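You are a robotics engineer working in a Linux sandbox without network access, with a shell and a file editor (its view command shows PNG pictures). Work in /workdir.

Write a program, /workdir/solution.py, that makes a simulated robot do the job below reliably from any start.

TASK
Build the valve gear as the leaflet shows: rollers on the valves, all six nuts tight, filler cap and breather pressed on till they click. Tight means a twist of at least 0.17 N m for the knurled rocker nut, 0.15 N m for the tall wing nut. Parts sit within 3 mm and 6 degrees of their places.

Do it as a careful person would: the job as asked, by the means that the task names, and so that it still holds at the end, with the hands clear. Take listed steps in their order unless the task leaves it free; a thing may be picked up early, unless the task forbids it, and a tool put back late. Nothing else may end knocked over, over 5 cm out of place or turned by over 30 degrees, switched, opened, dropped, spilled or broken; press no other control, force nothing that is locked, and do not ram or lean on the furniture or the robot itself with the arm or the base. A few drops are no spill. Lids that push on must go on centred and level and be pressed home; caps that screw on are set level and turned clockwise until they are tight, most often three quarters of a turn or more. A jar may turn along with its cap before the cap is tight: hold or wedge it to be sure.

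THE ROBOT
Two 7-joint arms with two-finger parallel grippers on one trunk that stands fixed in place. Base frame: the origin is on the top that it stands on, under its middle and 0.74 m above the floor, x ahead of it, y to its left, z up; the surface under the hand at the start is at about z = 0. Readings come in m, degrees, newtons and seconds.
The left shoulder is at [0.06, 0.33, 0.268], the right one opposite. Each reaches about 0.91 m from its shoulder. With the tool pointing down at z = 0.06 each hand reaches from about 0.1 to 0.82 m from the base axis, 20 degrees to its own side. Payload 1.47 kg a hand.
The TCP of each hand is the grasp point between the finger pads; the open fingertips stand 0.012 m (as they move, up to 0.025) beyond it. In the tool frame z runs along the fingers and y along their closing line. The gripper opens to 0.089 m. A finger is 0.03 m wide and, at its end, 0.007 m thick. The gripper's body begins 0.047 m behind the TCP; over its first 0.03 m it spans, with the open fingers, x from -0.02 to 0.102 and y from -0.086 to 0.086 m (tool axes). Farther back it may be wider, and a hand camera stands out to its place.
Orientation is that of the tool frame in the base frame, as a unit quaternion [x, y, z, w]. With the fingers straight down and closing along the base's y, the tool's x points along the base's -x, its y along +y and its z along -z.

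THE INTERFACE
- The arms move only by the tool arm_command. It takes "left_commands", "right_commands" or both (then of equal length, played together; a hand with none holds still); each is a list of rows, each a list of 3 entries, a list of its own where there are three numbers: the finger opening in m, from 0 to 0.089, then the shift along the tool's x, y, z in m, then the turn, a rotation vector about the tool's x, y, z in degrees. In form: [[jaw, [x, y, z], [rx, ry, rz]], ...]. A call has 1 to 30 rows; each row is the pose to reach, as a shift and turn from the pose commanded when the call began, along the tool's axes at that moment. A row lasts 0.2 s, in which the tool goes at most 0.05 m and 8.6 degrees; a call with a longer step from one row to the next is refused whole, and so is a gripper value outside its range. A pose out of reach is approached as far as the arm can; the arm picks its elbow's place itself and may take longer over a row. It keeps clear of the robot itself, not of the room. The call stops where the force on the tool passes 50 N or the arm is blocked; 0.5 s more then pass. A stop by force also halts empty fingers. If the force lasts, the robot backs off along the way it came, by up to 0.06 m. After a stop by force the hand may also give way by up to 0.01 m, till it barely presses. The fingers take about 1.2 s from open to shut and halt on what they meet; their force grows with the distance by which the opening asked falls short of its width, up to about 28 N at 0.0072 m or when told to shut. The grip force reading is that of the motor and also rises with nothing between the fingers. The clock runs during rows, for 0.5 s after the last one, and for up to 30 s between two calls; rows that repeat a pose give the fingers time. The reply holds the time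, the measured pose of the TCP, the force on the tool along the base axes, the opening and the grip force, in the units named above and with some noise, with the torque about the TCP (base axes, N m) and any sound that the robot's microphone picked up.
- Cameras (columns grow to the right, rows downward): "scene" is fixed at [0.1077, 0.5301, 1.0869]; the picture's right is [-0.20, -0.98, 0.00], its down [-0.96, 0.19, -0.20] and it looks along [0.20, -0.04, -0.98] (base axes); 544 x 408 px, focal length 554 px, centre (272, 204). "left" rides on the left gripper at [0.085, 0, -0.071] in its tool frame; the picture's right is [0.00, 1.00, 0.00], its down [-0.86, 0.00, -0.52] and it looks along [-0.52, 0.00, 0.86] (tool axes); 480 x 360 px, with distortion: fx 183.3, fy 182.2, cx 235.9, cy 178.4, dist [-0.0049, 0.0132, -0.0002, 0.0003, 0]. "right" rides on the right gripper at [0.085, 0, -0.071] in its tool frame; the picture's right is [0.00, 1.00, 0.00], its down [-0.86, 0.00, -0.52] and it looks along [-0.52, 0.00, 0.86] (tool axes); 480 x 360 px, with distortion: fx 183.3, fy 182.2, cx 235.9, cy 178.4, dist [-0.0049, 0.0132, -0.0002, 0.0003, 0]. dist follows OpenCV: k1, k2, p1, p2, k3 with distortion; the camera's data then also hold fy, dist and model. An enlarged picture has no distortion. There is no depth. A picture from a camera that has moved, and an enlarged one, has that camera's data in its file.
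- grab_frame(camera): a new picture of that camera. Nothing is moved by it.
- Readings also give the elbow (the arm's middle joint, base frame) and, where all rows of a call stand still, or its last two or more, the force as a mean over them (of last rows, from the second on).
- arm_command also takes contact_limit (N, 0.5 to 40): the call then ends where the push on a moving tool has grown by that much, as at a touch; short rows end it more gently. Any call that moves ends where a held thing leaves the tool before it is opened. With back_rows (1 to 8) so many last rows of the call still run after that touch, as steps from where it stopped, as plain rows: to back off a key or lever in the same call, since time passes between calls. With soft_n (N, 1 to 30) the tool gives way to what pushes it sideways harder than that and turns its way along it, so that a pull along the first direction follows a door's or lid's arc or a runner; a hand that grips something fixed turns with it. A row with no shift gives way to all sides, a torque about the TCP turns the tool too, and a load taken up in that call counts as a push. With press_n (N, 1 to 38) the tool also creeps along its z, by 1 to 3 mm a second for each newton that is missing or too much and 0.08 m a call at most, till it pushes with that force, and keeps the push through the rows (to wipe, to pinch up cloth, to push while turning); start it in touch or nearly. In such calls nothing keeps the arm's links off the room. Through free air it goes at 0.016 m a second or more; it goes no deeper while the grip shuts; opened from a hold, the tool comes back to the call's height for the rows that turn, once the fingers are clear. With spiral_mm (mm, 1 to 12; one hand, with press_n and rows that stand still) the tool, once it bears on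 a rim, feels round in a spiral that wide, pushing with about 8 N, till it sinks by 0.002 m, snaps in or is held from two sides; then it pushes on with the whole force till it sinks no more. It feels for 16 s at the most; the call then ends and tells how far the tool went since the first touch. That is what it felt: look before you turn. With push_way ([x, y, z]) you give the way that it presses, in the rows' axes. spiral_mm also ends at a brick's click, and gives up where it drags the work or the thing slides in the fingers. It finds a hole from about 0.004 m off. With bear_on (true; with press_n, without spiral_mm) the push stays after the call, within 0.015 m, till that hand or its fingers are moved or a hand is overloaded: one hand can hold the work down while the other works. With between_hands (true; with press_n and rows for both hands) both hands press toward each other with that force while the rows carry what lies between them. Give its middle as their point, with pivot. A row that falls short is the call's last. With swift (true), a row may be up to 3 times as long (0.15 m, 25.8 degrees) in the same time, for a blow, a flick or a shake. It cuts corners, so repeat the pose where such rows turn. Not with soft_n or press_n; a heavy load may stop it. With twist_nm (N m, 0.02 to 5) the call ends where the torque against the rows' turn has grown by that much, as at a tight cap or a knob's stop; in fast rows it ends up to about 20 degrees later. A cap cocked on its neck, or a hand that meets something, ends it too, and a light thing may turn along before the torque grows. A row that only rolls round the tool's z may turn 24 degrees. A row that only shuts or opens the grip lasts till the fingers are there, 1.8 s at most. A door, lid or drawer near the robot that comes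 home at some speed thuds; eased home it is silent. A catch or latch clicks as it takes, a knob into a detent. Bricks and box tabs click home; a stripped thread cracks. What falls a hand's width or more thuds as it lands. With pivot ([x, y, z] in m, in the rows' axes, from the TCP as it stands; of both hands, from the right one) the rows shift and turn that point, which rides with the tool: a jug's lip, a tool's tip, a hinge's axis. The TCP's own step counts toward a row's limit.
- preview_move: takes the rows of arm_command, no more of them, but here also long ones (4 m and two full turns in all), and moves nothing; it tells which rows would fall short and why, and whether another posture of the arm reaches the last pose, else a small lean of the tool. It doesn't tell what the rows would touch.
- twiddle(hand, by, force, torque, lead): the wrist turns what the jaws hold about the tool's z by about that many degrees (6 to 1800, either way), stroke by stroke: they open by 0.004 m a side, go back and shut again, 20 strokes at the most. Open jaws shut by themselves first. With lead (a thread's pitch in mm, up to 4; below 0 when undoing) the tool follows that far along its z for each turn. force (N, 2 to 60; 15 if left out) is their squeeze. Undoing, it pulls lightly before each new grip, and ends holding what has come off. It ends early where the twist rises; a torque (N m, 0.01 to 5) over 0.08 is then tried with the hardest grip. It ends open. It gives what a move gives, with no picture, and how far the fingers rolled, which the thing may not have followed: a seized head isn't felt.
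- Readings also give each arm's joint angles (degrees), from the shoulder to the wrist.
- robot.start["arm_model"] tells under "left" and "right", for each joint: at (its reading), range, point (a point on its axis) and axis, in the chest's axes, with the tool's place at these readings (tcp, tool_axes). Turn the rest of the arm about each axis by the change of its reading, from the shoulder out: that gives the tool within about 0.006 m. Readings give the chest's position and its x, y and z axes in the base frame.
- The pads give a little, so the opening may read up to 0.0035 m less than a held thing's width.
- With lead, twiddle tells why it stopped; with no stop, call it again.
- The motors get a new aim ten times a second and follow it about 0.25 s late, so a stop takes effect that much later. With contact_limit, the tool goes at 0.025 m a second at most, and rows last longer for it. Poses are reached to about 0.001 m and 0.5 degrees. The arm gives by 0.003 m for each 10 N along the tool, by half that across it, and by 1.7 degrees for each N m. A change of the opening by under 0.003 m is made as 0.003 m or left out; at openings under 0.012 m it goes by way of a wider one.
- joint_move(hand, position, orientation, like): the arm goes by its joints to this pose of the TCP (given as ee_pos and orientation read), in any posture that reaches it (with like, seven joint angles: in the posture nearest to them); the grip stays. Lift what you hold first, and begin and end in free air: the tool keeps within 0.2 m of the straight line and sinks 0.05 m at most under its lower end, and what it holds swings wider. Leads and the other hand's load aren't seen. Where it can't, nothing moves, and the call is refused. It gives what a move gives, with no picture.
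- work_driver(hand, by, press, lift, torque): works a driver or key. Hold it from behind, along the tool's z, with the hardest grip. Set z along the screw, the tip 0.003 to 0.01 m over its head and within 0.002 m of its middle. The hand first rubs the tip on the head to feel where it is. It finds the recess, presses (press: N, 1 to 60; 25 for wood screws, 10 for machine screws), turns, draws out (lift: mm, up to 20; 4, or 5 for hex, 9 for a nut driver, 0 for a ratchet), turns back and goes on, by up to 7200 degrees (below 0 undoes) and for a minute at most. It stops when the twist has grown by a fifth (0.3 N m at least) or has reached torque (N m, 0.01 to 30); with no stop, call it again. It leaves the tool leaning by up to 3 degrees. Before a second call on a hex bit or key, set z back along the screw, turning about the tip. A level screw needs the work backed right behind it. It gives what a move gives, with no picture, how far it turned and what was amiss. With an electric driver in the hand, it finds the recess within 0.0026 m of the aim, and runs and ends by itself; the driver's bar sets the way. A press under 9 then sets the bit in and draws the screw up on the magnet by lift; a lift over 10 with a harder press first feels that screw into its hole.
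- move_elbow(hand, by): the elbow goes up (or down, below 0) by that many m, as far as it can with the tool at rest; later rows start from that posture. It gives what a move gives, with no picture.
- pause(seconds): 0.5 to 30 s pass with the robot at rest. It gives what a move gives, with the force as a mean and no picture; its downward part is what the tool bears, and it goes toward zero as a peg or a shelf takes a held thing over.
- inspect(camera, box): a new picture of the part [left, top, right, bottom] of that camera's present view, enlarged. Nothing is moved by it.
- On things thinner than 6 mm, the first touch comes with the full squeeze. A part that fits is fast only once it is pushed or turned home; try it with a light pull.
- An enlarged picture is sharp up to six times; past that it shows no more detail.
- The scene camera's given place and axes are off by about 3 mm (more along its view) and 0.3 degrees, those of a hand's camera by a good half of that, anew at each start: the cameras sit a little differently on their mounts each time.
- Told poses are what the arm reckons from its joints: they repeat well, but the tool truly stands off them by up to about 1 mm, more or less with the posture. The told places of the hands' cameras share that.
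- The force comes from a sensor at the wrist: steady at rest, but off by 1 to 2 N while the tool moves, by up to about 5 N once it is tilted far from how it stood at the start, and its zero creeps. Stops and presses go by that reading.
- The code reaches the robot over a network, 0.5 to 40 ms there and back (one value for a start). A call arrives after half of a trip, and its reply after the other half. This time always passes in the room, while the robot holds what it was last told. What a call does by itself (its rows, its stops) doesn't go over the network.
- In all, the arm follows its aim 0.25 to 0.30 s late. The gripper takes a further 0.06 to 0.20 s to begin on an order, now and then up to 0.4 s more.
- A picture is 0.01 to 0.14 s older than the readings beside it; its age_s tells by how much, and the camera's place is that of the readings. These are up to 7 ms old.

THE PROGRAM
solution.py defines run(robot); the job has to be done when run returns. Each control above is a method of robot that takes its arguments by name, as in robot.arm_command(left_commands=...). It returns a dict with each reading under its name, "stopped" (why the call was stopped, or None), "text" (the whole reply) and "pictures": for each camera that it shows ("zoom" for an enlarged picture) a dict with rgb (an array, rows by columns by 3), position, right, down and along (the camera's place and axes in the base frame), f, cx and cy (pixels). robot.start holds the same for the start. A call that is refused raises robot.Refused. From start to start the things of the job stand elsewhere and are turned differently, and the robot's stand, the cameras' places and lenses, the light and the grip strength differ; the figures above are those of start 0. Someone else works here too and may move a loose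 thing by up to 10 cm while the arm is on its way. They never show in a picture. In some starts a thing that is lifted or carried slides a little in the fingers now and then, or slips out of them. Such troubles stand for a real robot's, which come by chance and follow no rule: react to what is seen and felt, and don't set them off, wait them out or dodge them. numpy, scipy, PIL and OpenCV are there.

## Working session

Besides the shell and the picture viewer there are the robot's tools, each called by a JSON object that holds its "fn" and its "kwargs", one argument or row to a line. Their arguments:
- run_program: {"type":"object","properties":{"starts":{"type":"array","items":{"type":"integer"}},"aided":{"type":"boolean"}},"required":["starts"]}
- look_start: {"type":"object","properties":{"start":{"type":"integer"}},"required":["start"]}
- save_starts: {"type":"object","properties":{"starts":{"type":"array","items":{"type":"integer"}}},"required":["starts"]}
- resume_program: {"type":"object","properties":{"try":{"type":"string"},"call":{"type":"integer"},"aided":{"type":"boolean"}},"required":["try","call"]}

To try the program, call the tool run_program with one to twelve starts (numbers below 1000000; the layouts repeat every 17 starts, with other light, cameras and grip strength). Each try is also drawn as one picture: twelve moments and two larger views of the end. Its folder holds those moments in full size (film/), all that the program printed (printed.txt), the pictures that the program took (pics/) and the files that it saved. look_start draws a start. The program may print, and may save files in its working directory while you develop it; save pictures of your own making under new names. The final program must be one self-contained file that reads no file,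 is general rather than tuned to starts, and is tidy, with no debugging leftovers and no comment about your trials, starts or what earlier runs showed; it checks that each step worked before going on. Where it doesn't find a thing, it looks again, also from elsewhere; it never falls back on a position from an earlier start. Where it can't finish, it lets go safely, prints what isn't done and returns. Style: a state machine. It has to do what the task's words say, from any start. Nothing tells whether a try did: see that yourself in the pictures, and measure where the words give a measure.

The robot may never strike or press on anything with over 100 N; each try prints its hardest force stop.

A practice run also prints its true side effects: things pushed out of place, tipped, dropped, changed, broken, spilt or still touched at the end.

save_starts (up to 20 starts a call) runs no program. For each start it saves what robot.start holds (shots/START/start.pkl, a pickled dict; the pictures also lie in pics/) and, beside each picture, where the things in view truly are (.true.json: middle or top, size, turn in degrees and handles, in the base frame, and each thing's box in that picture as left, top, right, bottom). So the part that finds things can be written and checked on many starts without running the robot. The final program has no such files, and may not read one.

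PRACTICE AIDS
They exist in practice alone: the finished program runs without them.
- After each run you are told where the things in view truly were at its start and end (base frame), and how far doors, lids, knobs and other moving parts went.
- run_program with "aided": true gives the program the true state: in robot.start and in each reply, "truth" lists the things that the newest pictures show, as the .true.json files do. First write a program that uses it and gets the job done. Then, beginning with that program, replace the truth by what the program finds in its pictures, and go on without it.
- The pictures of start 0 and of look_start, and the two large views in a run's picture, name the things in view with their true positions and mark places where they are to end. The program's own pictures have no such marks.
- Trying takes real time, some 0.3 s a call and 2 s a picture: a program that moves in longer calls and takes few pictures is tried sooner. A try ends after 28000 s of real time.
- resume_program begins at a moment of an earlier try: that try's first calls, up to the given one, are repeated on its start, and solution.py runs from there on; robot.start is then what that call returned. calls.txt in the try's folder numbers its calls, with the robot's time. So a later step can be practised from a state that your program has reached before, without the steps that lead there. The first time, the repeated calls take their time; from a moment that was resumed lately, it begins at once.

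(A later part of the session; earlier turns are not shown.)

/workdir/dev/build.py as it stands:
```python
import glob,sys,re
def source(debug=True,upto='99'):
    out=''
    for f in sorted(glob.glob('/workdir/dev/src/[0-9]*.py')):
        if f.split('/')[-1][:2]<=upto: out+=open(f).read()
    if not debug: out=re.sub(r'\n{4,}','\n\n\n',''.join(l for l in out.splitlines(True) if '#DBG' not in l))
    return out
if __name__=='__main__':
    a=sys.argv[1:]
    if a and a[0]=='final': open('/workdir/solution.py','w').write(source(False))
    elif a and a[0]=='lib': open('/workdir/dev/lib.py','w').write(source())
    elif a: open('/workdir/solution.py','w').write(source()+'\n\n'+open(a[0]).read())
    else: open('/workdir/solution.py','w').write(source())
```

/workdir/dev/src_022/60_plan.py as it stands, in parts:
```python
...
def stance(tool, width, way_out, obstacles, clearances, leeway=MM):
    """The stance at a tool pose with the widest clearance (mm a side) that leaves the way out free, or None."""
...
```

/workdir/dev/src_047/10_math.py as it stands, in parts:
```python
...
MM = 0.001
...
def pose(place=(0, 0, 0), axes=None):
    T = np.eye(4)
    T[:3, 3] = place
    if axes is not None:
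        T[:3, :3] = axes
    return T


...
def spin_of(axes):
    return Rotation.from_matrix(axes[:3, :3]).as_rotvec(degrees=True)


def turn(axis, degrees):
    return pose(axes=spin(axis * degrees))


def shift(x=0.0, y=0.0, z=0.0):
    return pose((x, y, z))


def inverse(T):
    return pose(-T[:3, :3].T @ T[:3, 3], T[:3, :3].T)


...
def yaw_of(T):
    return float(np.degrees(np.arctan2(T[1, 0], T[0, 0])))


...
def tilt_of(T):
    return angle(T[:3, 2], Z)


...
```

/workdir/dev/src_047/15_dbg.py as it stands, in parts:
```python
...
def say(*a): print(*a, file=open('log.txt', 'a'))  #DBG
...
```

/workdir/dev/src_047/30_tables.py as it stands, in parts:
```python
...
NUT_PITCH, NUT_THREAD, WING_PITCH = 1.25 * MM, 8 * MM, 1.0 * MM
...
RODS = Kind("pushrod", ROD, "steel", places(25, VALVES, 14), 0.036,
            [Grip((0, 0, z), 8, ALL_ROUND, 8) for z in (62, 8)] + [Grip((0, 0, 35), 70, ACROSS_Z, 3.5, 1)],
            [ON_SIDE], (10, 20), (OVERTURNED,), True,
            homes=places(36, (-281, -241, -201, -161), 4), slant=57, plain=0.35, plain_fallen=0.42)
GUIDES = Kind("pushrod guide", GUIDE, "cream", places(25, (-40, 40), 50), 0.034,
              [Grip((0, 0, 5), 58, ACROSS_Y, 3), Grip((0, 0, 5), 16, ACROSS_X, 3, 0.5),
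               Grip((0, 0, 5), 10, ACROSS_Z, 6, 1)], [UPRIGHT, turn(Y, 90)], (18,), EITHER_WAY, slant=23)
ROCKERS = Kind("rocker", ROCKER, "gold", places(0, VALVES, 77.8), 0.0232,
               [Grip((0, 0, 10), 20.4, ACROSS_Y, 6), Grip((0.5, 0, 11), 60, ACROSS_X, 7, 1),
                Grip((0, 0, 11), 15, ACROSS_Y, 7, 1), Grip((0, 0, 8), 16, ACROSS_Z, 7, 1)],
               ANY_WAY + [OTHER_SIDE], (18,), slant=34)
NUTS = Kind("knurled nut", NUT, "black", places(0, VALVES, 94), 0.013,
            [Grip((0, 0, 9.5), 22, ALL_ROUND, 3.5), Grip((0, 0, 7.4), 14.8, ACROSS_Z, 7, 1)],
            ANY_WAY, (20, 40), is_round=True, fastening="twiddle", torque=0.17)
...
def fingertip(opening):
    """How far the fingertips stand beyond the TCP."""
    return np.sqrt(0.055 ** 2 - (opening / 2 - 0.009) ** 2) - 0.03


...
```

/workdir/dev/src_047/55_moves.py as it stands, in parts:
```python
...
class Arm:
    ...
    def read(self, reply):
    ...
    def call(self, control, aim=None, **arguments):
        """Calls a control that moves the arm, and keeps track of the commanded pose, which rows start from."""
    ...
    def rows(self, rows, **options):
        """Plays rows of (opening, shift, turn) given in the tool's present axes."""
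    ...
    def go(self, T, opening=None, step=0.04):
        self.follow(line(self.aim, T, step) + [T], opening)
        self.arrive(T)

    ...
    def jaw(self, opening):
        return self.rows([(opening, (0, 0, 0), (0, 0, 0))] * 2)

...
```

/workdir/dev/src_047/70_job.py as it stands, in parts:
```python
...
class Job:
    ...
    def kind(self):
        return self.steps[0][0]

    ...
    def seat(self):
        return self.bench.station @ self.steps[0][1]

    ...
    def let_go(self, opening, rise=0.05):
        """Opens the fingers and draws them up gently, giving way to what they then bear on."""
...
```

```bash
cd /workdir; grep -n "^RODS = \|^GUIDES = \|^ROCKERS = \|^VALVES\|VALVES =" dev/src/30_tables.py | cut -c1-160; grep -n "def jaw" -A8 dev/src/55_moves.py; grep -n "def let_go" -A12 dev/src/70_job.py; sed -n 546,556p dev/src/70_job.py; cat > dev/t11.py <<'E'
class NutJob(Job):
    """Two valves only; compares two ways of tightening."""
    def __init__(self, robot):
        super().__init__(robot)
        side = np.sign(NUTS.seats[0][1, 3])
        self.steps = [s for s in self.steps if s[0] in (RODS, GUIDES, ROCKERS, NUTS) and np.sign(s[1][1, 3]) == side]

    def state(self):
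        arm = self.arm
        d = (arm.T[:3, 3] - self.home[:3, 3]) / MM
        return f"t{arm.reply['t']:.0f} d{d.round(1).tolist()} yaw{yaw_of(arm.T):.0f} tilt{tilt_of(arm.T @ turn(X, 180)):.1f} q7 {arm.q[6]:.0f} w{arm.width / MM:.1f} F{arm.force.tolist()}"

    def centre(self):
        arm = self.arm
        arm.go(self.home, 0.032)

    def steps_of(self, name, sign, limit, count):
        arm, out = self.arm, []
        zero = arm.torque[2]
        arm.jaw(0.0)
        start, held = arm.T, arm.torque[2]
        for _ in range(count):
            arm.rows([(0.0, (0, 0, 0), (0, 0, sign * min(k, 3))) for k in range(1, 7)])
            out.append(f"{spin_of(inverse(start) @ arm.T)[2]:.0f}:{arm.torque[2]:.2f}")
            if sign * arm.torque[2] > limit:
                break
        say(f'NUT {name} zero {zero:.2f} held {held:.2f}', *out, self.state())

    def undo(self):
        arm = self.arm
        self.centre()
        self.steps_of('undo', -1, 9, 5)
        arm.rows([(0.0, (0, 0, 0), (0, 0, -6 * k)) for k in range(1, 8)])
        arm.jaw(0.032)
        self.centre()

    def twiddle(self):
        arm, part, bottom = self.arm, self.part, self.seat[2, 3]
        arm.load, height, grip = None, min(part.T[2, 3] - bottom, NUT_THREAD), self.kind.grips[0]
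        above_nut = (grip.middle[2] - grip.depth) * MM + fingertip(grip.width * MM)
        self.home = pose((*part.T[:2, 3], bottom + above_nut), arm.aim[:3, :3])
        for _ in range(12):
            reply = arm.call("twiddle", hand=arm.side, by=540, lead=NUT_PITCH / MM)
            say('NUT run', reply['fingers rolled'], reply['stopped'], self.state())
            height = max(0.0, height - NUT_PITCH * reply["fingers rolled"] / 360)
            part.T = pose((*part.T[:2, 3], bottom + height), part.T[:3, :3])
            if reply["stopped"]:
                break
            arm.go(shift(z=part.T[2, 3] + above_nut - arm.T[2, 3]) @ arm.aim, arm.width)
        self.home = pose(self.home[:3, 3], self.home[:3, :3]) @ turn(Z, spin_of(inverse(self.home) @ arm.T)[2] - 20)
        self.centre()
        self.steps_of('nip', 1, 0.23, 15)
        arm.jaw(0.032)
        self.undo()
        reply = arm.call("twiddle", hand=arm.side, by=540, lead=NUT_PITCH / MM, torque=0.22)
        say('NUT old', reply['fingers rolled'], reply['stopped'], self.state())
        self.undo()
        reply = arm.call("twiddle", hand=arm.side, by=540, lead=NUT_PITCH / MM)
        say('NUT run', reply['fingers rolled'], reply['stopped'], self.state())
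        self.centre()
        self.steps_of('nip', 1, 0.23, 15)
        arm.jaw(0.032)
        part.is_fast = True
        self.let_go(max(self.stance.opening, arm.width))


PATIENCE = 9


def run(robot):
    NutJob(robot).run()
E
python3 dev/build.py dev/t11.py; python3 -c "import ast;ast.parse(open('solution.py').read())"; grep -n "def tilt_of" -A3 dev/src/10_math.py; grep -n '"t"\|\[.t.\]' dev/src/15_dbg.py | head -3
```

```text
7:VALVES = (-60, -20, 20, 60)
122:RODS = Kind("pushrod", ROD, "steel", places(25, VALVES, 14), 0.036,
126:GUIDES = Kind("pushrod guide", GUIDE, "cream", places(25, (-40, 40), 50), 0.034,
129:ROCKERS = Kind("rocker", ROCKER, "gold", places(0, VALVES, 77.8), 0.0232,
109:    def jaw(self, opening):
110-        return self.rows([(opening, (0, 0, 0), (0, 0, 0))] * 2)
111-
112-    def push(self, force, turns=(0,) * 5, **options):
113-        """Presses straight down, standing still or turning about the vertical."""
114-        down = -self.T[2, :3]
115-        return self.rows([(self.opening, (0, 0, 0), a * down) for a in turns], press_n=force, push_way=down.tolist(),
116-                         **options)
117-
364:    def let_go(self, opening, rise=0.05):
365-        """Opens the fingers and draws them up gently, giving way to what they then bear on."""
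366-        arm, top = self.arm, self.arm.aim[2, 3] + rise
367-        arm.load = None
368-        arm.jaw(opening)
369-        for limit in (8, 12, 18, 25):
370-            arm.go(pose(arm.T[:3, 3] + np.clip(arm.force, -3, 3) * (1, 1, 0) * 0.1 * MM, arm.aim[:3, :3]))
371-            if not arm.feel(raised(arm.aim, top), limit, 0.005):
372-                return
373-            say('  caught', show(arm.T), arm.force)  #DBG
374-        raise Trouble("the fingers are caught")
375-
376-    def back_out(self, opening, way):
    def nip_up(self):
        """Turns on in small steps; tells whether the twist at rest has passed that of a tight nut."""
        arm = self.arm
        for _ in range(10):
            arm.rows([(0.0, (0, 0, 0), (0, 0, min(k, 3))) for k in range(1, 7)])
            twist = arm.torque[2] + np.cross(arm.T[:3, 3] - self.seat[:3, 3], arm.force)[2]  #DBG
            say('   nip', show(arm.T), arm.force, arm.torque, f'{twist:.3f}', arm.reply['stopped'], arm.sounds)  #DBG
            if arm.torque[2] > self.kind.torque + 0.06:
                return True
        return False

94:def tilt_of(T):
95-    return angle(T[:3, 2], Z)
96-
97-
5:def trace(arm, rows, options): open('trace.txt', 'a').write(f"{arm.reply['t']:.1f} {_time.time()-_T0:.0f} {arm.side[0]} n{len(rows)} {options or ''} {show(arm.T)} w{arm.width} F{arm.force.tolist()} T{arm.reply[arm.side+'_torque']} q{np.round(arm.q).astype(int).tolist()} " + ' | '.join(l[:300] for l in arm.reply['text'].split('\n') if not l.startswith(('left', 'right', 'chest', 't:'))) + '\n')  #DBG
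9:    open('pictures.txt', 'a').write(repr(dict(n=p.name, t=arm.reply['t'], tool=arm.T.round(5).tolist(), width=arm.width, mount=arm.mount.round(5).tolist(), truth=p.truth)) + '\n')  #DBG
31:    _pickle.dump(dict(t=job.arm.reply['t'], state=state.name, steps=len(job.steps), feet=job.bench.feet, blob=zlib.compress(f.getvalue())), open('states.pkl', 'ab'))  #DBG
```

{"fn": "run_program", "kwargs": {
  "starts": [170,172,175,168,171,143],
  "aided": true
}}

```text
start 170: the program ran to its end; ended at 1365 s after 391 calls; force stops 0; side effects: none; picture: runs/048_start170/film.png
truly, at the start (base frame, m): pushrod middle [0.326, 0.33, 0.039], turned -90.0 degrees; rocker arm middle [0.149, 0.518, 0.01], turned 73.0 degrees; pushrod middle [0.326, 0.29, 0.039], turned -90.0 degrees; rocker arm middle [0.169, 0.434, 0.01], turned 106.0 degrees; pushrod middle [0.326, 0.25, 0.039], turned -90.0 degrees; rocker arm middle [0.347, 0.757, 0.018], turned -178.0 degrees; pushrod middle [0.326, 0.21, 0.039], turned -90.0 degrees; rocker arm middle [0.16, 0.661, 0.01], turned -102.0 degrees; pushrod guide middle [0.419, 0.496, 0.005], turned -39.0 degrees; pushrod guide middle [0.485, 0.507, 0.005], turned -98.0 degrees; cork gasket middle [0.45, 0.677, 0.014], turned -90.0 degrees; clear rocker cover middle [0.449, 0.33, 0.043], turned 81.0 degrees; knurled rocker nut middle [0.165, 0.588, 0.008], turned -62.0 degrees; knurled rocker nut middle [0.124, 0.716, 0.008], turned -72.0 degrees; knurled rocker nut middle [0.277, 0.734, 0.012], turned -64.0 degrees; knurled rocker nut middle [0.274, 0.68, 0.012], turned 73.0 degrees
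truly, at the end (base frame, m): pushrod middle [0.326, 0.33, 0.039], turned -90.0 degrees; rocker arm middle [0.291, 0.433, 0.088], turned -91.0 degrees; pushrod middle [0.326, 0.29, 0.039], turned -90.0 degrees; rocker arm middle [0.29, 0.472, 0.088], turned -92.0 degrees; pushrod middle [0.315, 0.473, 0.049], turned -59.0 degrees; rocker arm middle [0.347, 0.757, 0.018], turned -178.0 degrees; pushrod middle [0.315, 0.433, 0.049], turned -158.0 degrees; rocker arm middle [0.16, 0.661, 0.01], turned -102.0 degrees; pushrod guide middle [0.316, 0.453, 0.055], turned -90.0 degrees; pushrod guide middle [0.485, 0.507, 0.005], turned -98.0 degrees; cork gasket middle [0.45, 0.677, 0.014], turned -90.0 degrees; clear rocker cover middle [0.449, 0.33, 0.043], turned 81.0 degrees; knurled rocker nut middle [0.29, 0.433, 0.101], turned 8.0 degrees; knurled rocker nut middle [0.29, 0.473, 0.101], turned -130.0 degrees; knurled rocker nut middle [0.277, 0.734, 0.012], turned -64.0 degrees; knurled rocker nut middle [0.274, 0.68, 0.012], turned 73.0 degrees

start 172: the program ran to its end; ended at 1313 s after 443 calls; force stops 0; side effects: none; picture: runs/048_start172/film.png
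truly, at the start (base frame, m): pushrod middle [0.276, -0.119, 0.039], turned -90.0 degrees; rocker arm middle [0.277, 0.358, 0.01], turned -94.0 degrees; pushrod middle [0.276, -0.159, 0.039], turned -90.0 degrees; rocker arm middle [0.17, 0.225, 0.013], turned -75.0 degrees; pushrod middle [0.276, -0.199, 0.039], turned -90.0 degrees; rocker arm middle [0.129, -0.033, 0.01], turned -75.0 degrees; pushrod middle [0.276, -0.239, 0.039], turned -90.0 degrees; rocker arm middle [0.098, 0.131, 0.01], turned -65.0 degrees; pushrod guide middle [0.364, 0.035, 0.005], turned 7.0 degrees; pushrod guide middle [0.475, -0.232, 0.005], turned 86.0 degrees; cork gasket middle [0.4, 0.228, 0.014], turned -90.0 degrees; clear rocker cover middle [0.352, -0.117, 0.043], turned 94.0 degrees; knurled rocker nut middle [0.385, 0.079, 0.008], turned -38.0 degrees; knurled rocker nut middle [0.175, 0.277, 0.012], turned 60.0 degrees; knurled rocker nut middle [0.017, 0.099, 0.008], turned 54.0 degrees; knurled rocker nut middle [0.167, 0.335, 0.008], turned -95.0 degrees
truly, at the end (base frame, m): pushrod middle [0.276, -0.119, 0.039], turned -90.0 degrees; rocker arm middle [0.277, 0.358, 0.01], turned -94.0 degrees; pushrod middle [0.276, -0.159, 0.039], turned -90.0 degrees; rocker arm middle [0.17, 0.225, 0.013], turned -75.0 degrees; pushrod middle [0.265, 0.023, 0.049], turned -63.0 degrees; rocker arm middle [0.241, 0.022, 0.088], turned -91.0 degrees; pushrod middle [0.266, -0.017, 0.049], turned -144.0 degrees; rocker arm middle [0.241, -0.017, 0.088], turned -92.0 degrees; pushrod guide middle [0.364, 0.035, 0.005], turned 7.0 degrees; pushrod guide middle [0.265, 0.002, 0.055], turned -90.0 degrees; cork gasket middle [0.4, 0.228, 0.014], turned -90.0 degrees; clear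 rocker cover middle [0.352, -0.117, 0.043], turned 94.0 degrees; knurled rocker nut middle [0.385, 0.079, 0.008], turned -38.0 degrees; knurled rocker nut middle [0.24, -0.017, 0.101], turned 131.0 degrees; knurled rocker nut middle [0.24, 0.023, 0.101], turned -129.0 degrees; knurled rocker nut middle [0.167, 0.335, 0.008], turned -95.0 degrees
Setback in PICK: the arm fell short by 0.027 m: None
Setback in PICK: the arm fell short by 0.024 m: None

start 175: the program ran to its end; ended at 1315 s after 417 calls; force stops 0; side effects: none; picture: runs/048_start175/film.png
truly, at the start (base frame, m): pushrod middle [0.326, 0.03, 0.039], turned -90.0 degrees; rocker arm middle [0.224, 0.223, 0.013], turned -19.0 degrees; pushrod middle [0.326, -0.01, 0.039], turned -90.0 degrees; rocker arm middle [0.328, 0.435, 0.018], turned -90.0 degrees; pushrod middle [0.326, -0.05, 0.039], turned -90.0 degrees; rocker arm middle [0.116, 0.237, 0.01], turned -57.0 degrees; pushrod middle [0.326, -0.09, 0.039], turned -90.0 degrees; rocker arm middle [0.089, 0.123, 0.01], turned -34.0 degrees; pushrod guide middle [0.461, 0.208, 0.005], turned -2.0 degrees; pushrod guide middle [0.375, 0.238, 0.005], turned 175.0 degrees; cork gasket middle [0.45, 0.377, 0.014], turned -90.0 degrees; clear rocker cover middle [0.439, 0.035, 0.043], turned -91.0 degrees; knurled rocker nut middle [0.276, 0.384, 0.012], turned 23.0 degrees; knurled rocker nut middle [0.366, 0.186, 0.008], turned 67.0 degrees; knurled rocker nut middle [0.148, 0.486, 0.008], turned -113.0 degrees; knurled rocker nut middle [0.181, 0.378, 0.008], turned 175.0 degrees
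truly, at the end (base frame, m): pushrod middle [0.326, 0.03, 0.039], turned -90.0 degrees; rocker arm middle [0.224, 0.223, 0.013], turned -19.0 degrees; pushrod middle [0.326, -0.01, 0.039], turned -90.0 degrees; rocker arm middle [0.328, 0.435, 0.018], turned -90.0 degrees; pushrod middle [0.315, 0.172, 0.049], turned -114.0 degrees; rocker arm middle [0.291, 0.172, 0.088], turned -91.0 degrees; pushrod middle [0.315, 0.132, 0.049], turned -140.0 degrees; rocker arm middle [0.29, 0.132, 0.088], turned -91.0 degrees; pushrod guide middle [0.316, 0.152, 0.055], turned 90.0 degrees; pushrod guide middle [0.375, 0.238, 0.005], turned 175.0 degrees; cork gasket middle [0.45, 0.377, 0.014], turned -90.0 degrees; clear rocker cover middle [0.439, 0.035, 0.043], turned -91.0 degrees; knurled rocker nut middle [0.29, 0.132, 0.101], turned -11.0 degrees; knurled rocker nut middle [0.366, 0.186, 0.008], turned 67.0 degrees; knurled rocker nut middle [0.29, 0.172, 0.101], turned 140.0 degrees; knurled rocker nut middle [0.181, 0.378, 0.008], turned 175.0 degrees

start 168: the program ran to its end; ended at 1006 s after 353 calls; force stops 0; side effects: none; picture: runs/048_start168/film.png
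truly, at the start (base frame, m): pushrod middle [0.326, 0.331, 0.039], turned -90.0 degrees; rocker arm middle [0.277, 0.749, 0.015], turned -124.0 degrees; pushrod middle [0.326, 0.291, 0.039], turned -90.0 degrees; rocker arm middle [0.136, 0.668, 0.01], turned -16.0 degrees; pushrod middle [0.326, 0.251, 0.039], turned -90.0 degrees; rocker arm middle [0.051, 0.749, 0.01], turned -149.0 degrees; pushrod middle [0.326, 0.211, 0.039], turned -90.0 degrees; rocker arm middle [0.349, 0.811, 0.01], turned -153.0 degrees; pushrod guide middle [0.187, 0.388, 0.005], turned 121.0 degrees; pushrod guide middle [0.48, 0.504, 0.005], turned -70.0 degrees; cork gasket middle [0.45, 0.678, 0.014], turned -90.0 degrees; clear rocker cover middle [0.45, 0.318, 0.043], turned -90.0 degrees; knurled rocker nut middle [0.168, 0.529, 0.008], turned -139.0 degrees; knurled rocker nut middle [0.024, 0.616, 0.008], turned -53.0 degrees; knurled rocker nut middle [0.39, 0.491, 0.008], turned 26.0 degrees; knurled rocker nut middle [0.373, 0.697, 0.008], turned -13.0 degrees
truly, at the end (base frame, m): pushrod middle [0.326, 0.331, 0.039], turned -90.0 degrees; rocker arm middle [0.277, 0.749, 0.015], turned -124.0 degrees; rocker arm middle [0.29, 0.473, 0.088], turned -90.0 degrees; pushrod middle [0.315, 0.473, 0.049], turned 3.0 degrees; rocker arm middle [0.291, 0.433, 0.088], turned -91.0 degrees; pushrod middle [0.315, 0.433, 0.049], turned -20.0 degrees; rocker arm middle [0.349, 0.811, 0.01], turned -153.0 degrees; pushrod guide middle [0.187, 0.388, 0.005], turned 121.0 degrees; pushrod guide middle [0.315, 0.453, 0.055], turned -90.0 degrees; cork gasket middle [0.45, 0.678, 0.014], turned -90.0 degrees; clear rocker cover middle [0.45, 0.318, 0.043], turned -90.0 degrees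; knurled rocker nut middle [0.168, 0.529, 0.008], turned -139.0 degrees; knurled rocker nut middle [0.29, 0.433, 0.101], turned -73.0 degrees; knurled rocker nut middle [0.39, 0.491, 0.008], turned 26.0 degrees; knurled rocker nut middle [0.29, 0.473, 0.101], turned 10.0 degrees; tall wing nut middle [0.254, 0.326, 0.062], turned -90.0 degrees

start 171: the program ran to its end; ended at 1048 s after 384 calls; force stops 0; side effects: none; picture: runs/048_start171/film.png
truly, at the start (base frame, m): pushrod middle [0.326, 0.23, 0.039], turned -90.0 degrees; rocker arm middle [0.296, 0.718, 0.01], turned -92.0 degrees; pushrod middle [0.326, 0.19, 0.039], turned -90.0 degrees; rocker arm middle [0.117, 0.477, 0.01], turned -42.0 degrees; pushrod middle [0.326, 0.15, 0.039], turned -90.0 degrees; rocker arm middle [0.273, 0.642, 0.014], turned -26.0 degrees; pushrod middle [0.326, 0.11, 0.039], turned -90.0 degrees; rocker arm middle [0.145, 0.717, 0.01], turned -107.0 degrees; pushrod guide middle [0.135, 0.243, 0.005], turned -96.0 degrees; pushrod guide middle [0.386, 0.439, 0.005], turned 122.0 degrees; cork gasket middle [0.424, 0.613, 0.01], turned -84.0 degrees; clear rocker cover middle [0.448, 0.2, 0.043], turned -87.0 degrees; knurled rocker nut middle [0.054, 0.604, 0.008], turned -79.0 degrees; knurled rocker nut middle [0.42, 0.356, 0.008], turned -93.0 degrees; knurled rocker nut middle [0.164, 0.309, 0.008], turned 62.0 degrees; knurled rocker nut middle [0.183, 0.398, 0.008], turned -103.0 degrees
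truly, at the end (base frame, m): pushrod middle [0.326, 0.23, 0.039], turned -90.0 degrees; rocker arm middle [0.296, 0.718, 0.01], turned -92.0 degrees; pushrod middle [0.326, 0.19, 0.039], turned -90.0 degrees; rocker arm middle [0.291, 0.373, 0.088], turned -91.0 degrees; pushrod middle [0.315, 0.372, 0.049], turned -87.0 degrees; rocker arm middle [0.273, 0.642, 0.014], turned -26.0 degrees; pushrod middle [0.315, 0.333, 0.049], turned -97.0 degrees; rocker arm middle [0.291, 0.332, 0.088], turned -91.0 degrees; pushrod guide middle [0.151, 0.572, 0.005], turned 0.0 degrees; pushrod guide middle [0.316, 0.352, 0.055], turned -90.0 degrees; cork gasket middle [0.424, 0.613, 0.01], turned -84.0 degrees; clear rocker cover middle [0.448, 0.2, 0.043], turned -87.0 degrees; knurled rocker nut middle [0.29, 0.373, 0.101], turned -22.0 degrees; knurled rocker nut middle [0.29, 0.332, 0.101], turned -146.0 degrees; knurled rocker nut middle [0.164, 0.309, 0.008], turned 62.0 degrees; knurled rocker nut middle [0.183, 0.398, 0.008], turned -103.0 degrees

start 143: the program ran to its end; ended at 1205 s after 420 calls; force stops 0; side effects: none; picture: runs/048_start143/film.png
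truly, at the start (base frame, m): pushrod middle [0.326, 0.23, 0.039], turned -90.0 degrees; rocker arm middle [0.364, 0.573, 0.014], turned 149.0 degrees; pushrod middle [0.326, 0.19, 0.039], turned -90.0 degrees; rocker arm middle [0.275, 0.596, 0.016], turned -89.0 degrees; pushrod middle [0.326, 0.15, 0.039], turned -90.0 degrees; rocker arm middle [0.454, 0.352, 0.01], turned -107.0 degrees; pushrod middle [0.326, 0.11, 0.039], turned -90.0 degrees; rocker arm middle [0.461, 0.424, 0.01], turned -41.0 degrees; pushrod guide middle [0.384, 0.422, 0.005], turned -10.0 degrees; pushrod guide middle [0.143, 0.459, 0.005], turned 151.0 degrees; cork gasket middle [0.45, 0.577, 0.014], turned -90.0 degrees; clear rocker cover middle [0.409, 0.203, 0.043], turned -95.0 degrees; knurled rocker nut middle [0.153, 0.643, 0.008], turned -180.0 degrees; knurled rocker nut middle [0.242, 0.663, 0.012], turned 14.0 degrees; knurled rocker nut middle [0.178, 0.525, 0.008], turned 34.0 degrees; knurled rocker nut middle [0.161, 0.366, 0.008], turned -149.0 degrees
truly, at the end (base frame, m): pushrod middle [0.326, 0.23, 0.039], turned -90.0 degrees; rocker arm middle [0.364, 0.573, 0.014], turned 149.0 degrees; pushrod middle [0.326, 0.19, 0.039], turned -90.0 degrees; rocker arm middle [0.291, 0.373, 0.088], turned -91.0 degrees; pushrod middle [0.315, 0.372, 0.049], turned 88.0 degrees; rocker arm middle [0.454, 0.352, 0.01], turned -107.0 degrees; pushrod middle [0.315, 0.332, 0.049], turned -82.0 degrees; rocker arm middle [0.29, 0.332, 0.088], turned -91.0 degrees; pushrod guide middle [0.316, 0.352, 0.055], turned -90.0 degrees; pushrod guide middle [0.143, 0.459, 0.005], turned 151.0 degrees; cork gasket middle [0.45, 0.577, 0.014], turned -90.0 degrees; clear rocker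 cover middle [0.409, 0.203, 0.043], turned -95.0 degrees; knurled rocker nut middle [0.29, 0.333, 0.101], turned 123.0 degrees; knurled rocker nut middle [0.29, 0.373, 0.101], turned -4.0 degrees; knurled rocker nut middle [0.178, 0.525, 0.008], turned 34.0 degrees; knurled rocker nut middle [0.147, 0.59, 0.008], turned -53.0 degrees
```

```bash
cd /workdir; cp dev/final_047.py solution.py; for s in 170 172 175 168 171 143; do echo == $s; grep "^NUT" runs/048_start$s/log.txt | grep -v "run 540" | sed 's/NUT //; s/the twist at the wrist rose/ROSE/; s/ to the torque asked for/ASKED/; s/ F\[.*//; s/zero //; s/held //; s/ yaw[-0-9]*//; s/ tilt[0-9.]*//; s/ q7 [-0-9]*//' | cut -c1-230; done
```

```text
== 170
run 22.0 it turns too hard, or the strokes slip, at about 0.31 N m t518 d[2.0, 0.7, -0.6] w34.8
nip 0.00 -0.01 3:0.03 6:0.12 9:0.03 12:0.04 15:0.08 18:0.12 21:0.15 24:0.10 27:0.16 30:0.09 33:0.11 36:0.02 39:0.05 42:0.08 45:0.02 t547 d[-0.5, 0.8, -0.6] w22.4
undo 0.00 0.01 -3:-0.07 -6:-0.06 -9:-0.04 -12:-0.03 -15:-0.07 t561 d[0.4, -0.0, 0.6] w22.4
old 31.0 ROSEASKED t580 d[0.6, -0.0, -0.3] w34.4
undo 0.00 0.00 -3:-0.05 -6:0.00 -9:-0.04 -12:0.04 -15:-0.07 t592 d[0.4, -0.1, 0.3] w22.4
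run 307.0 it turns too hard, or the strokes slip, at about 0.30 N m t678 d[0.9, 1.0, -2.3] w34.0
nip 0.00 0.00 3:0.16 6:0.10 9:-0.05 12:0.09 15:-0.03 18:0.02 21:0.14 24:0.13 26:0.22 30:0.07 33:0.13 36:0.07 39:0.12 42:0.08 45:0.06 t711 d[-0.7, 0.8, 0.4] w22.8
run 401.0 None t1122 d[0.7, 0.3, 4.5] w82.8
run 258.0 it turns too hard, or the strokes slip, at about 0.24 N m t1188 d[0.3, 0.4, 2.3] w34.0
nip 0.00 -0.02 3:0.03 6:0.11 8:0.16 11:0.17 15:0.13 17:0.15 20:0.15 24:0.13 27:0.10 30:0.02 33:-0.04 36:0.08 38:0.10 41:0.09 45:0.19 t1218 d[-0.0, 0.7, 0.3] w22.8
undo -0.02 0.00 -3:-0.11 -6:-0.08 -9:-0.10 -12:-0.09 -15:-0.08 t1232 d[0.5, -0.3, -0.3] w22.8
old 1.0 ROSEASKED t1250 d[0.2, -0.0, 0.1] w34.4
undo -0.02 -0.06 -3:-0.10 -6:-0.09 -9:-0.09 -12:-0.09 -15:-0.06 t1262 d[0.3, -0.1, -0.1] w22.8
run 367.0 it turns too hard, or the strokes slip, at about 0.32 N m t1324 d[-0.1, 0.2, 0.4] w34.8
nip -0.02 -0.01 3:0.09 5:0.12 9:0.08 11:0.08 14:0.13 18:0.10 21:0.10 24:0.03 27:0.04 30:-0.06 33:0.07 36:0.15 38:0.12 42:0.19 45:0.07 t1357 d[-0.1, 0.1, -0.5] w22.8
== 172
run 400.0 it turns too hard, or the strokes slip, at about 0.26 N m t639 d[0.0, 0.3, 1.4] w34.7
nip 0.00 0.00 3:0.10 6:0.08 9:0.09 12:0.07 15:0.02 18:0.01 21:0.05 24:0.07 27:0.16 30:0.10 33:0.16 36:0.06 39:0.14 42:0.07 45:0.07 t668 d[0.0, -0.1, 0.5] w22.6
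undo 0.00 -0.02 -3:-0.04 -6:-0.10 -9:-0.06 -12:0.00 -15:0.00 t682 d[0.4, -0.1, -0.0] w22.2
old 41.0 ROSEASKED t701 d[0.0, 0.1, -0.0] w34.7
undo 0.01 0.02 -3:0.03 -6:-0.04 -9:0.03 -12:0.00 -15:-0.03 t712 d[0.1, -0.2, 0.1] w22.2
nip 0.01 0.06 3:0.13 6:0.05 9:0.06 11:0.15 15:0.06 18:0.06 21:0.02 24:0.00 26:0.04 30:0.14 32:0.20 36:0.17 38:0.09 42:0.10 44:0.08 t792 d[0.0, 0.2, -0.0] w22.6
run 58.0 the grip shut on nothing t1111 d[1.3, -1.2, 9.5] w0.0
nip 0.01 0.01 3:0.09 6:0.07 9:0.02 12:0.01 15:0.01 18:0.01 21:0.01 24:0.00 27:0.00 30:0.01 33:0.01 36:0.01 39:0.01 42:0.00 45:0.01 t1140 d[1.8, -2.3, 8.3] w0.0
undo 0.01 0.01 -3:-0.03 -6:-0.04 -9:0.02 -12:-0.03 -15:0.02 t1154 d[-0.0, -0.0, -0.3] w22.2
old 41.0 ROSEASKED t1173 d[0.3, 0.4, 0.2] w34.7
undo 0.01 0.01 -3:0.02 -6:0.03 -9:-0.01 -12:-0.04 -15:-0.07 t1184 d[-0.2, -0.4, 0.1] w21.8
run 467.0 None t1277 d[-0.4, -0.1, -2.4] w88.9
nip 0.01 0.00 3:0.08 6:0.07 9:0.03 12:0.11 14:0.17 17:0.20 21:0.20 24:0.14 26:0.13 29:0.05 33:0.10 36:-0.01 39:-0.03 42:0.14 45:0.17 t1306 d[-0.2, 0.2, -0.2] w22.2
== 175
run 432.0 it turns too hard, or the strokes slip, at about 0.34 N m t609 d[-0.5, 0.0, -2.8] w34.8
nip 0.01 -0.02 3:0.10 6:0.02 9:-0.05 12:-0.08 14:0.07 18:0.08 20:0.21 24:0.14 27:0.12 29:0.19 33:0.01 35:0.05 39:-0.01 42:-0.04 44:0.06 t639 d[-0.5, 0.3, 0.7] w22.4
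undo 0.00 0.05 -3:-0.12 -6:0.00 -9:-0.03 -12:-0.09 -15:-0.06 t654 d[0.6, -0.5, 0.4] w21.9
old 142.0 ROSEASKED t685 d[0.0, -0.2, -1.2] w34.3
undo 0.01 0.08 -3:-0.01 -6:0.02 -9:-0.01 -11:0.00 -15:-0.05 t697 d[0.4, -0.2, -0.3] w21.9
nip 0.01 0.14 3:0.11 6:0.10 9:0.05 12:0.06 15:0.08 18:0.13 21:0.24 t784 d[-0.6, 0.4, 0.1] w22.4
run 410.0 None t1057 d[1.7, -1.2, 0.9] w34.3
run 247.0 None t1145 d[0.4, 0.3, -0.2] w88.8
run 0.0 the jaws are shut, and hold nothing t1149 d[1.6, -1.0, 9.9] w0.0
nip -0.05 0.01 3:0.01 6:0.02 9:0.02 12:0.03 15:0.01 18:0.02 21:0.01 24:0.02 27:0.02 30:0.02 33:0.03 36:0.01 39:0.03 42:0.01 45:0.03 t1178 d[5.1, -4.5, 8.9] w0.0
undo 0.02 0.03 -2:0.03 -6:0.05 -9:0.08 -12:-0.01 -14:-0.13 t1192 d[-0.5, -0.2, -0.3] w22.4
old 31.0 ROSEASKED t1212 d[0.1, 1.0, -0.5] w34.3
undo 0.02 0.01 -3:-0.06 -6:0.00 -9:-0.04 -12:0.11 -15:-0.02 t1224 d[-0.3, -0.4, -0.4] w22.7
nip 0.02 -0.03 3:0.14 6:0.11 9:0.04 12:0.07 14:0.12 18:0.15 20:0.20 24:0.15 27:0.15 30:0.13 32:0.16 36:0.09 39:0.10 42:0.03 45:0.09 t1307 d[0.4, 0.4, -0.3] w22.4
== 168
run 325.0 it turns too hard, or the strokes slip, at about 0.34 N m t520 d[0.4, 0.2, -0.9] w34.5
nip 0.00 0.00 2:0.15 6:0.15 9:0.02 12:-0.08 15:-0.04 18:0.06 21:0.14 24:0.13 27:0.17 30:0.13 33:0.15 36:0.13 39:0.15 42:0.06 45:0.09 t550 d[-0.5, 0.1, -0.4] w22.7
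undo -0.01 0.00 -3:0.00 -6:-0.09 -9:-0.15 -12:-0.14 -15:-0.09 t564 d[0.4, 0.2, 0.2] w22.5
old 30.0 ROSEASKED t583 d[0.1, -0.2, -0.5] w34.5
undo -0.01 -0.03 -3:-0.07 -6:-0.02 -9:0.00 -12:-0.02 -15:-0.04 t595 d[-0.1, -0.4, 0.3] w22.5
run 52.0 it turns too hard, or the strokes slip, at about 0.34 N m t623 d[0.2, -0.2, -0.5] w34.8
nip 0.01 0.01 3:0.19 6:0.08 9:0.02 12:-0.01 15:0.03 18:0.13 21:0.13 24:0.12 27:0.18 30:0.19 33:0.14 36:0.10 39:0.15 42:0.15 45:0.10 t653 d[-0.1, -0.2, -0.3] w22.7
run 21.0 it turns too hard, or the strokes slip, at about 0.35 N m t875 d[0.5, -0.1, 1.0] w34.5
nip 0.01 0.01 3:0.16 6:0.13 9:0.04 12:0.04 15:0.11 18:0.07 21:0.17 24:0.12 27:0.11 30:0.19 33:0.07 36:0.05 39:0.10 42:0.03 45:-0.04 t906 d[-0.1, 0.2, -0.2] w22.5
undo 0.01 0.01 -3:-0.06 -6:-0.04 -9:0.02 -11:-0.05 -15:-0.10 t920 d[-0.2, 0.3, 0.0] w22.5
old 30.0 ROSEASKED t940 d[-0.1, -0.5, -0.6] w34.5
undo 0.00 0.00 -3:-0.05 -6:-0.05 -8:-0.06 -12:-0.07 -15:-0.04 t952 d[-0.3, -0.2, -0.1] w22.5
run 52.0 it turns too hard, or the strokes slip, at about 0.35 N m t980 d[0.1, 0.1, -0.5] w34.8
nip 0.00 0.02 3:0.11 6:0.06 9:0.10 12:0.03 15:0.04 18:0.16 21:0.16 24:0.27 t998 d[0.5, 0.4, -0.2] w22.5
== 171
run 198.0 it turns too hard, or the strokes slip, at about 0.30 N m t552 d[-0.8, 0.1, -2.3] w34.0
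nip -0.03 -0.03 3:0.03 6:-0.03 9:0.11 12:0.03 15:0.15 18:0.07 21:0.12 24:0.14 27:0.00 30:0.13 33:0.10 36:-0.04 39:-0.03 42:0.13 45:0.14 t582 d[-0.0, 0.1, -0.0] w22.4
undo -0.02 -0.03 -3:-0.10 -6:-0.06 -9:-0.07 -12:-0.02 -15:-0.02 t595 d[0.1, 0.0, 0.3] w22.4
old 31.0 ROSEASKED t614 d[0.7, 0.6, -0.3] w34.4
undo 0.01 -0.01 -3:-0.08 -6:-0.06 -9:-0.04 -12:-0.02 -15:-0.05 t626 d[-0.4, -0.6, 0.1] w22.8
run 44.0 it turns too hard, or the strokes slip, at about 0.32 N m t653 d[-0.0, 0.2, -0.5] w34.8
nip -0.01 -0.01 3:0.00 6:0.02 9:0.07 12:0.13 14:0.13 18:0.15 20:0.08 24:0.08 27:0.06 30:0.03 33:0.07 36:0.06 39:0.04 42:0.14 44:0.18 t684 d[0.2, -0.2, 0.5] w22.4
run 23.0 it turns too hard, or the strokes slip, at about 0.37 N m t895 d[0.8, 0.3, -0.4] w34.8
nip 0.00 0.02 3:0.09 6:0.03 9:0.04 12:-0.04 15:0.08 17:0.15 21:0.13 24:0.17 27:0.16 30:0.14 33:0.06 36:0.10 39:0.09 42:0.05 45:0.03 t924 d[-0.2, 0.2, -0.2] w22.4
undo -0.01 -0.01 -3:-0.03 -6:-0.05 -9:0.03 -12:-0.12 -15:-0.06 t938 d[-0.1, 0.2, 0.0] w22.4
old 31.0 ROSEASKED t958 d[0.1, 0.1, 0.2] w34.4
undo 0.00 0.06 -3:-0.08 -6:-0.02 -9:0.06 -12:0.06 -15:-0.03 t970 d[0.1, 0.1, -0.3] w22.4
nip 0.01 0.02 3:0.16 6:0.02 9:0.01 12:0.06 15:0.05 18:0.12 21:0.18 23:0.29 t1040 d[0.1, 0.3, -0.3] w22.4
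== 143
run 276.0 it turns too hard, or the strokes slip, at about 0.21 N m t579 d[0.0, 0.6, -1.9] w34.3
nip -0.01 0.00 3:0.07 6:0.07 9:0.00 12:0.04 15:-0.03 18:-0.06 21:0.06 24:0.08 27:0.04 30:0.18 32:0.08 36:0.11 39:0.14 42:0.05 45:0.05 t608 d[0.2, 0.8, -0.4] w22.8
undo -0.02 0.03 -3:-0.06 -5:-0.08 -9:-0.08 -12:-0.06 -15:-0.05 t622 d[0.4, -0.1, 0.6] w22.4
old 41.0 ROSEASKED t642 d[0.5, 0.0, -0.0] w34.3
undo -0.01 0.05 -3:-0.01 -6:-0.06 -9:-0.05 -12:-0.08 -15:-0.01 t654 d[0.4, 0.0, 0.1] w22.4
nip -0.01 -0.04 3:-0.01 6:-0.07 9:0.05 12:0.12 15:0.18 18:0.18 21:0.18 24:0.15 27:0.10 30:0.01 33:0.00 36:-0.08 39:0.01 42:0.17 45:0.09 t749 d[0.2, 0.5, -0.0] w22.4
run 410.0 the grip shut on nothing t988 d[0.2, 1.3, 8.6] w0.0
nip -0.01 -0.01 3:-0.01 6:0.01 9:-0.01 12:-0.02 15:0.00 18:0.00 21:0.00 24:0.00 27:0.00 30:-0.02 33:0.01 36:0.00 39:-0.02 42:-0.01 45:-0.01 t1018 d[0.6, 0.2, -0.0] w22.8
undo -0.02 -0.04 -3:-0.01 -6:-0.01 -9:-0.01 -12:-0.03 -15:-0.01 t1031 d[0.3, 0.4, 0.1] w22.4
old 332.0 ROSEASKED t1097 d[0.3, 0.6, 0.3] w34.3
undo -0.01 -0.02 -2:-0.07 -6:0.03 -9:-0.06 -12:-0.01 -15:-0.02 t1108 d[0.0, 0.3, -0.3] w22.4
run 371.0 it turns too hard, or the strokes slip, at about 0.29 N m t1167 d[0.6, 0.8, -0.6] w34.0
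nip -0.01 -0.01 3:-0.01 6:0.01 9:-0.01 12:0.10 15:0.17 18:0.10 21:0.15 24:0.11 27:0.14 30:0.07 33:0.09 36:-0.01 39:-0.01 42:0.01 45:0.09 t1198 d[0.4, 0.3, -0.0] w22.4
```

```bash
cd /workdir; cat > /tmp/n.py <<'E'
import glob,re
for d in sorted(glob.glob('runs/042_*')+glob.glob('runs/037_*')+glob.glob('runs/032_*')):
    try: M=[eval(l) for l in open(d+'/pictures.txt')]
    except Exception as e: continue
    if not any(m.get('truth') for m in M): continue
    hist={}
    for m in M:
        for th in m.get('truth') or []:
            if 'knurled' in th.get('name','') and abs(th['middle'][2]-0.101)<0.0012:
                hist.setdefault(round(th['middle'][1],2),[]).append(round(th.get('turn',th.get('turned',th.get('turn_deg',0)))))
    print(d[5:],{k:(sorted(set(v),key=v.index),len(v)) for k,v in sorted(hist.items())})
E
python3 - <<'E'
import glob
for d in sorted(glob.glob('/workdir/runs/042_*'))[:1]:
    for l in open(d+'/pictures.txt'):
        m=eval(l)
        if m.get('truth'): print(str(m['truth'][0])[:300]); break
E
python3 /tmp/n.py 2>&1 | cut -c1-220 | tail -30
```

```text
{'name': 'pushrod', 'centre': [0.326, 0.33, 0.039], 'size': [0.008, 0.008, 0.07], 'yaw': -90.0, 'tilt': 0, 'foot_top_z': [0.004, 0.074]}
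Traceback (most recent call last):
  File "/tmp/n.py", line 9, in <module>
    if 'knurled' in th.get('name','') and abs(th['middle'][2]-0.101)<0.0012:
                                              ~~^^^^^^^^^^
KeyError: 'middle'
```

```bash
cd /workdir; sed -i "s/th\['middle'\]/th.get('centre',[0,0,0])/g; s/th.get('turn',th.get('turned',th.get('turn_deg',0)))/th['yaw']/" /tmp/n.py; python3 /tmp/n.py 2>&1 | cut -c1-220 | tail -30
```

```text
032_start100 {0.43: ([16], 1)}
032_start106 {0.38: ([103], 1)}
032_start85 {0.43: ([27], 1)}
032_start87 {}
032_start89 {0.38: ([-105], 1)}
032_start91 {0.33: ([-105], 1)}
032_start94 {}
032_start97 {0.03: ([-167], 1)}
037_start129 {0.43: ([139], 61), 0.47: ([150], 55), 0.51: ([138], 49), 0.55: ([67], 43)}
037_start130 {0.28: ([-82], 70), 0.32: ([20], 64), 0.36: ([145], 56), 0.4: ([83], 49)}
037_start132 {0.43: ([125], 65), 0.47: ([-98], 59), 0.51: ([-158], 53), 0.55: ([29, -115], 47)}
037_start134 {0.43: ([-171], 273), 0.47: ([173], 267), 0.51: ([-18], 255), 0.55: ([-96], 249)}
037_start135 {0.13: ([-97], 71), 0.17: ([-31], 62), 0.21: ([-171], 53), 0.25: ([-121], 42)}
037_start137 {0.33: ([24], 66), 0.37: ([-12], 60), 0.41: ([2], 50), 0.45: ([-18], 44)}
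037_start138 {-0.02: ([-152], 57), 0.02: ([163], 53), 0.06: ([-157], 45), 0.1: ([-42], 35)}
037_start140 {0.38: ([25], 78), 0.42: ([128], 63), 0.46: ([-74], 52), 0.5: ([35], 39)}
042_start136 {0.43: ([-100], 11), 0.47: ([34], 1)}
042_start137 {0.33: ([-44], 92), 0.37: ([-36], 1)}
042_start138 {-0.02: ([140], 17), 0.02: ([3], 1)}
042_start139 {0.43: ([-90], 24), 0.47: ([69], 1)}
042_start140 {0.38: ([145], 31), 0.42: ([-135], 1)}
042_start141 {0.13: ([-106], 32), 0.17: ([57], 1)}
042_start142 {0.33: ([-74], 7), 0.37: ([73], 1)}
042_start143 {0.33: ([85], 89)}
042_start144 {0.23: ([101], 18), 0.27: ([50], 1)}
042_start146 {0.43: ([141], 23), 0.47: ([-43], 1)}
```

```bash
cd /workdir; cat >> /tmp/t.py <<'E'
print('=====')
ok=[r for r in rows if 'torque asked' in r['tw'][-1][7] and r['low'] and len(r['tw'])>=4]
# tool height relative to its nominal height on a tight nut
nom=94+6+ (fingertip(0.022)/MM)
zf=np.array([r['tw'][-1][2]-nom for r in ok]); print('nominal',nom,len(ok),'final z',np.percentile(zf,[0,2,10,50,90,100]).round(1))
zm=np.array([min(t[2] for t in r['tw'])-nom for r in ok]); print('lowest z',np.percentile(zm,[0,2,10,50,90,100]).round(1))
for r,z in zip(ok,zf):
    if z<-1.0: print(r['f'],r['low'],[(round(t[2]-nom,1),t[6]) for t in r['tw']][-3:])
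print('last rolled',np.histogram([r['tw'][-1][6] for r in ok if r['low'][-1]<8.8],[0,5,15,25,35,60,120,200,300,541]))
print('last rolled hanging',np.histogram([r['tw'][-1][6] for r in ok if r['low'][-1]>=8.8],[0,5,15,25,35,60,120,200,300,541]))
E
./py /tmp/t.py 2>&1 | sed -n '/=====/,$p' | cut -c1-200
```

```text
=====
nominal 124.96362433464517 167 final z [-2.7 -1.2 -0.6  0.3  1.6  5.8]
lowest z [-2.7 -1.8 -0.9  0.1  0.9  2. ]
031_start101 [7.6] [(np.float64(1.0), 540.0), (np.float64(0.3), 540.0), (np.float64(-1.1), 20.0)]
031_start102 [7.5] [(np.float64(2.1), 540.0), (np.float64(0.5), 540.0), (np.float64(-1.2), 10.0)]
031_start107 [7.5] [(np.float64(1.5), 437.0), (np.float64(0.3), 540.0), (np.float64(-2.7), 223.0)]
033_start109 [6.2] [(np.float64(0.8), 540.0), (np.float64(0.6), 540.0), (np.float64(-1.3), 1.0)]
033_start113 [9.8] [(np.float64(2.3), 540.0), (np.float64(0.3), 540.0), (np.float64(-2.3), 483.0)]
033_start114 [8.0] [(np.float64(2.8), 540.0), (np.float64(0.5), 540.0), (np.float64(-1.1), 10.0)]
037_start137 [9.9] [(np.float64(2.6), 540.0), (np.float64(0.4), 540.0), (np.float64(-1.7), 243.0)]
039_start148 [8.4] [(np.float64(2.3), 540.0), (np.float64(0.8), 540.0), (np.float64(-1.2), 21.0)]
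last rolled (array([29, 57, 23,  8,  2,  1,  2,  1,  3]), array([  0,   5,  15,  25,  35,  60, 120, 200, 300, 541]))
last rolled hanging (array([ 0,  2,  1,  2,  1,  1,  1, 30,  3]), array([  0,   5,  15,  25,  35,  60, 120, 200, 300, 541]))
```

```bash
cd /workdir; grep -n -B9 -A3 "fell short" runs/048_start172/log.txt | cut -c1-210 | head -60; grep -n "def pick" -A42 dev/src/70_job.py | grep -v DBG | cut -d- -f2- | cut -c1-140
```

```text
127-  check [214] <(239.5,22.6,78.5) yaw 0.3 tilt 0.9 m225 e0.70 t0.91> [-0.2  0.3  0.5] [ 0.9 -0.3  0.5] yaw -0 tilt 0/0.1
128-289 cpu48 CHOOSE 2 
129-289 cpu48 MEASURE 2 knurled nut
130-  examined knurled nut [216, 218] <(166.8,335.2,-0.1) yaw -11.0 tilt 0.0 m153 e0.78 t0.61> from (166.5,334.3,0.2) yaw 141.7 tilt 2.8
131-296 cpu49 PLAN 2 knurled nut
132-  preview (170.6,334.4,33.0) yaw -11.0 tilt 33.7v left hand would fall short: row 1 (row 1: the arm would meet the robot's body; short by 0.022 m and 28.0 degrees; another posture of the arm reaches the las
133-  plan move (170.6,334.4,33.0) yaw -11.0 tilt 33.7v G (3.9,0.0,33.0) yaw -0.0 tilt 33.8v w 0.022 open 0.034 1.9 5.9
134-296 cpu49 PICK 2 knurled nut
135-  swing (210.4,414.3,85.2) yaw -134.8 tilt 28.1v [   5.  -40.  -57.  166.  -18.   65. -158.] -> (170.6,334.4,78.0) yaw -11.0 tilt 33.7v [  4. -43.   1. 157.  -3.  99.  -6.] 1
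136:TROUBLE PICK the arm fell short by 0.027 m: None
137-303 cpu50 RECOVER 2 knurled nut
138-306 cpu50 CHOOSE 2 knurled nut
139-306 cpu50 MEASURE 2 knurled nut
140-306 cpu50 PLAN 2 knurled nut
141-  plan move (170.5,336.5,34.1) yaw 19.0 tilt 33.7v G (3.4,2.0,34.1) yaw 30.0 tilt 33.8v w 0.022 open 0.034 2.0 5.7
142-306 cpu50 PICK 2 knurled nut
143-  pre-grasp 227 <(166.6,335.2,-0.2) yaw -11.0 tilt 0.0 m102 e0.80 t0.95> [-0.2  0.  -0.2]
144:TROUBLE PICK the arm fell short by 0.024 m: None
145-309 cpu50 RECOVER 2 knurled nut
146-311 cpu50 CHOOSE 2 knurled nut
147-311 cpu50 MEASURE 2 knurled nut
299:    def pick(self):
        arm, bench, part, grasp = self.arm, self.bench, self.part, self.stance
        bench.failed_tools.append(grasp.T)
        stays, (above, *then) = is_on_stud(part, self.goal), pick_path(part, self.goal, grasp.T)
        arm.travel(above, then, grasp.opening, grasp.bend)
        picture, others = arm.picture(corners(part.shape, part.T), 0.015), bench.solids(part)
        start = slide([picture], part.shape, part.T, box_of_shifts((2, 2, 0), 1), 0.8, others)
        fit = Fit.of([picture], part.shape, start, stiffness((1.5, 1.5, 0.3, 0.1, 0.1, 1.5)), others, prior=part.T)
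        part.measured = False
        if fit.edges < part.kind.plain - 0.1:
            bench.failed_tools.pop()
            raise Trouble(f"the {part.kind.name} is no longer where it was")
        tool, part.T = fit.T @ inverse(part.T) @ grasp.T, fit.T
        arm.go(shift(z=0.012) @ lifted(tool, 0.015))
        if not arm.feel(lifted(tool, 0.015), 5, 0.004):
            arm.feel(tool, 5, 0.003)
        if arm.off(tool) > 0.003:
            raise Trouble(f"the fingers were stopped {arm.off(tool):.3f} m short of the {part.kind.name}")
        arm.jaw(0.0)
        if not grasp.width - 0.005 < arm.width < grasp.width + (0.003 if self.to_seat else 0.007):
            part.setbacks += arm.width < 0.002
            raise Trouble(f"the fingers did not close on the {part.kind.name}")
        hold = inverse(arm.T) @ tool @ inverse(grasp.G)
        hold[1, 3] = inverse(grasp.G)[1, 3]
        arm.load, arm.hold, arm.held_width = part, hold, grasp.width
        self.origin, self.retries = part.T, 0
        if stays:
            return State.FASTEN
        if arm.feel(shift(z=0.03) @ arm.aim, 12, 0.004):
            raise Trouble(f"the {part.kind.name} did not come up")
        bench.failed_tools.pop()
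        arm.go(shift(z=0.025) @ arm.aim)
        self.measure_hold()
        return State.FIT if self.to_seat else State.LAY_DOWN

    def measure_hold(self, margin=0.015, has_missed=False):
        """Finds how the part sits in the fingers; gives the picture. That it has slid in them is believed more
        readily once it has missed its seat."""
        arm, part = self.arm, self.arm.load
        shape, others = part.shape, self.bench.solids(part)
        if arm.width < arm.held_width - 0.0055:
```

```bash
cd /workdir; python3 dev/build.py final; cmp solution.py dev/final_047.py && echo same
```

```text
same
```

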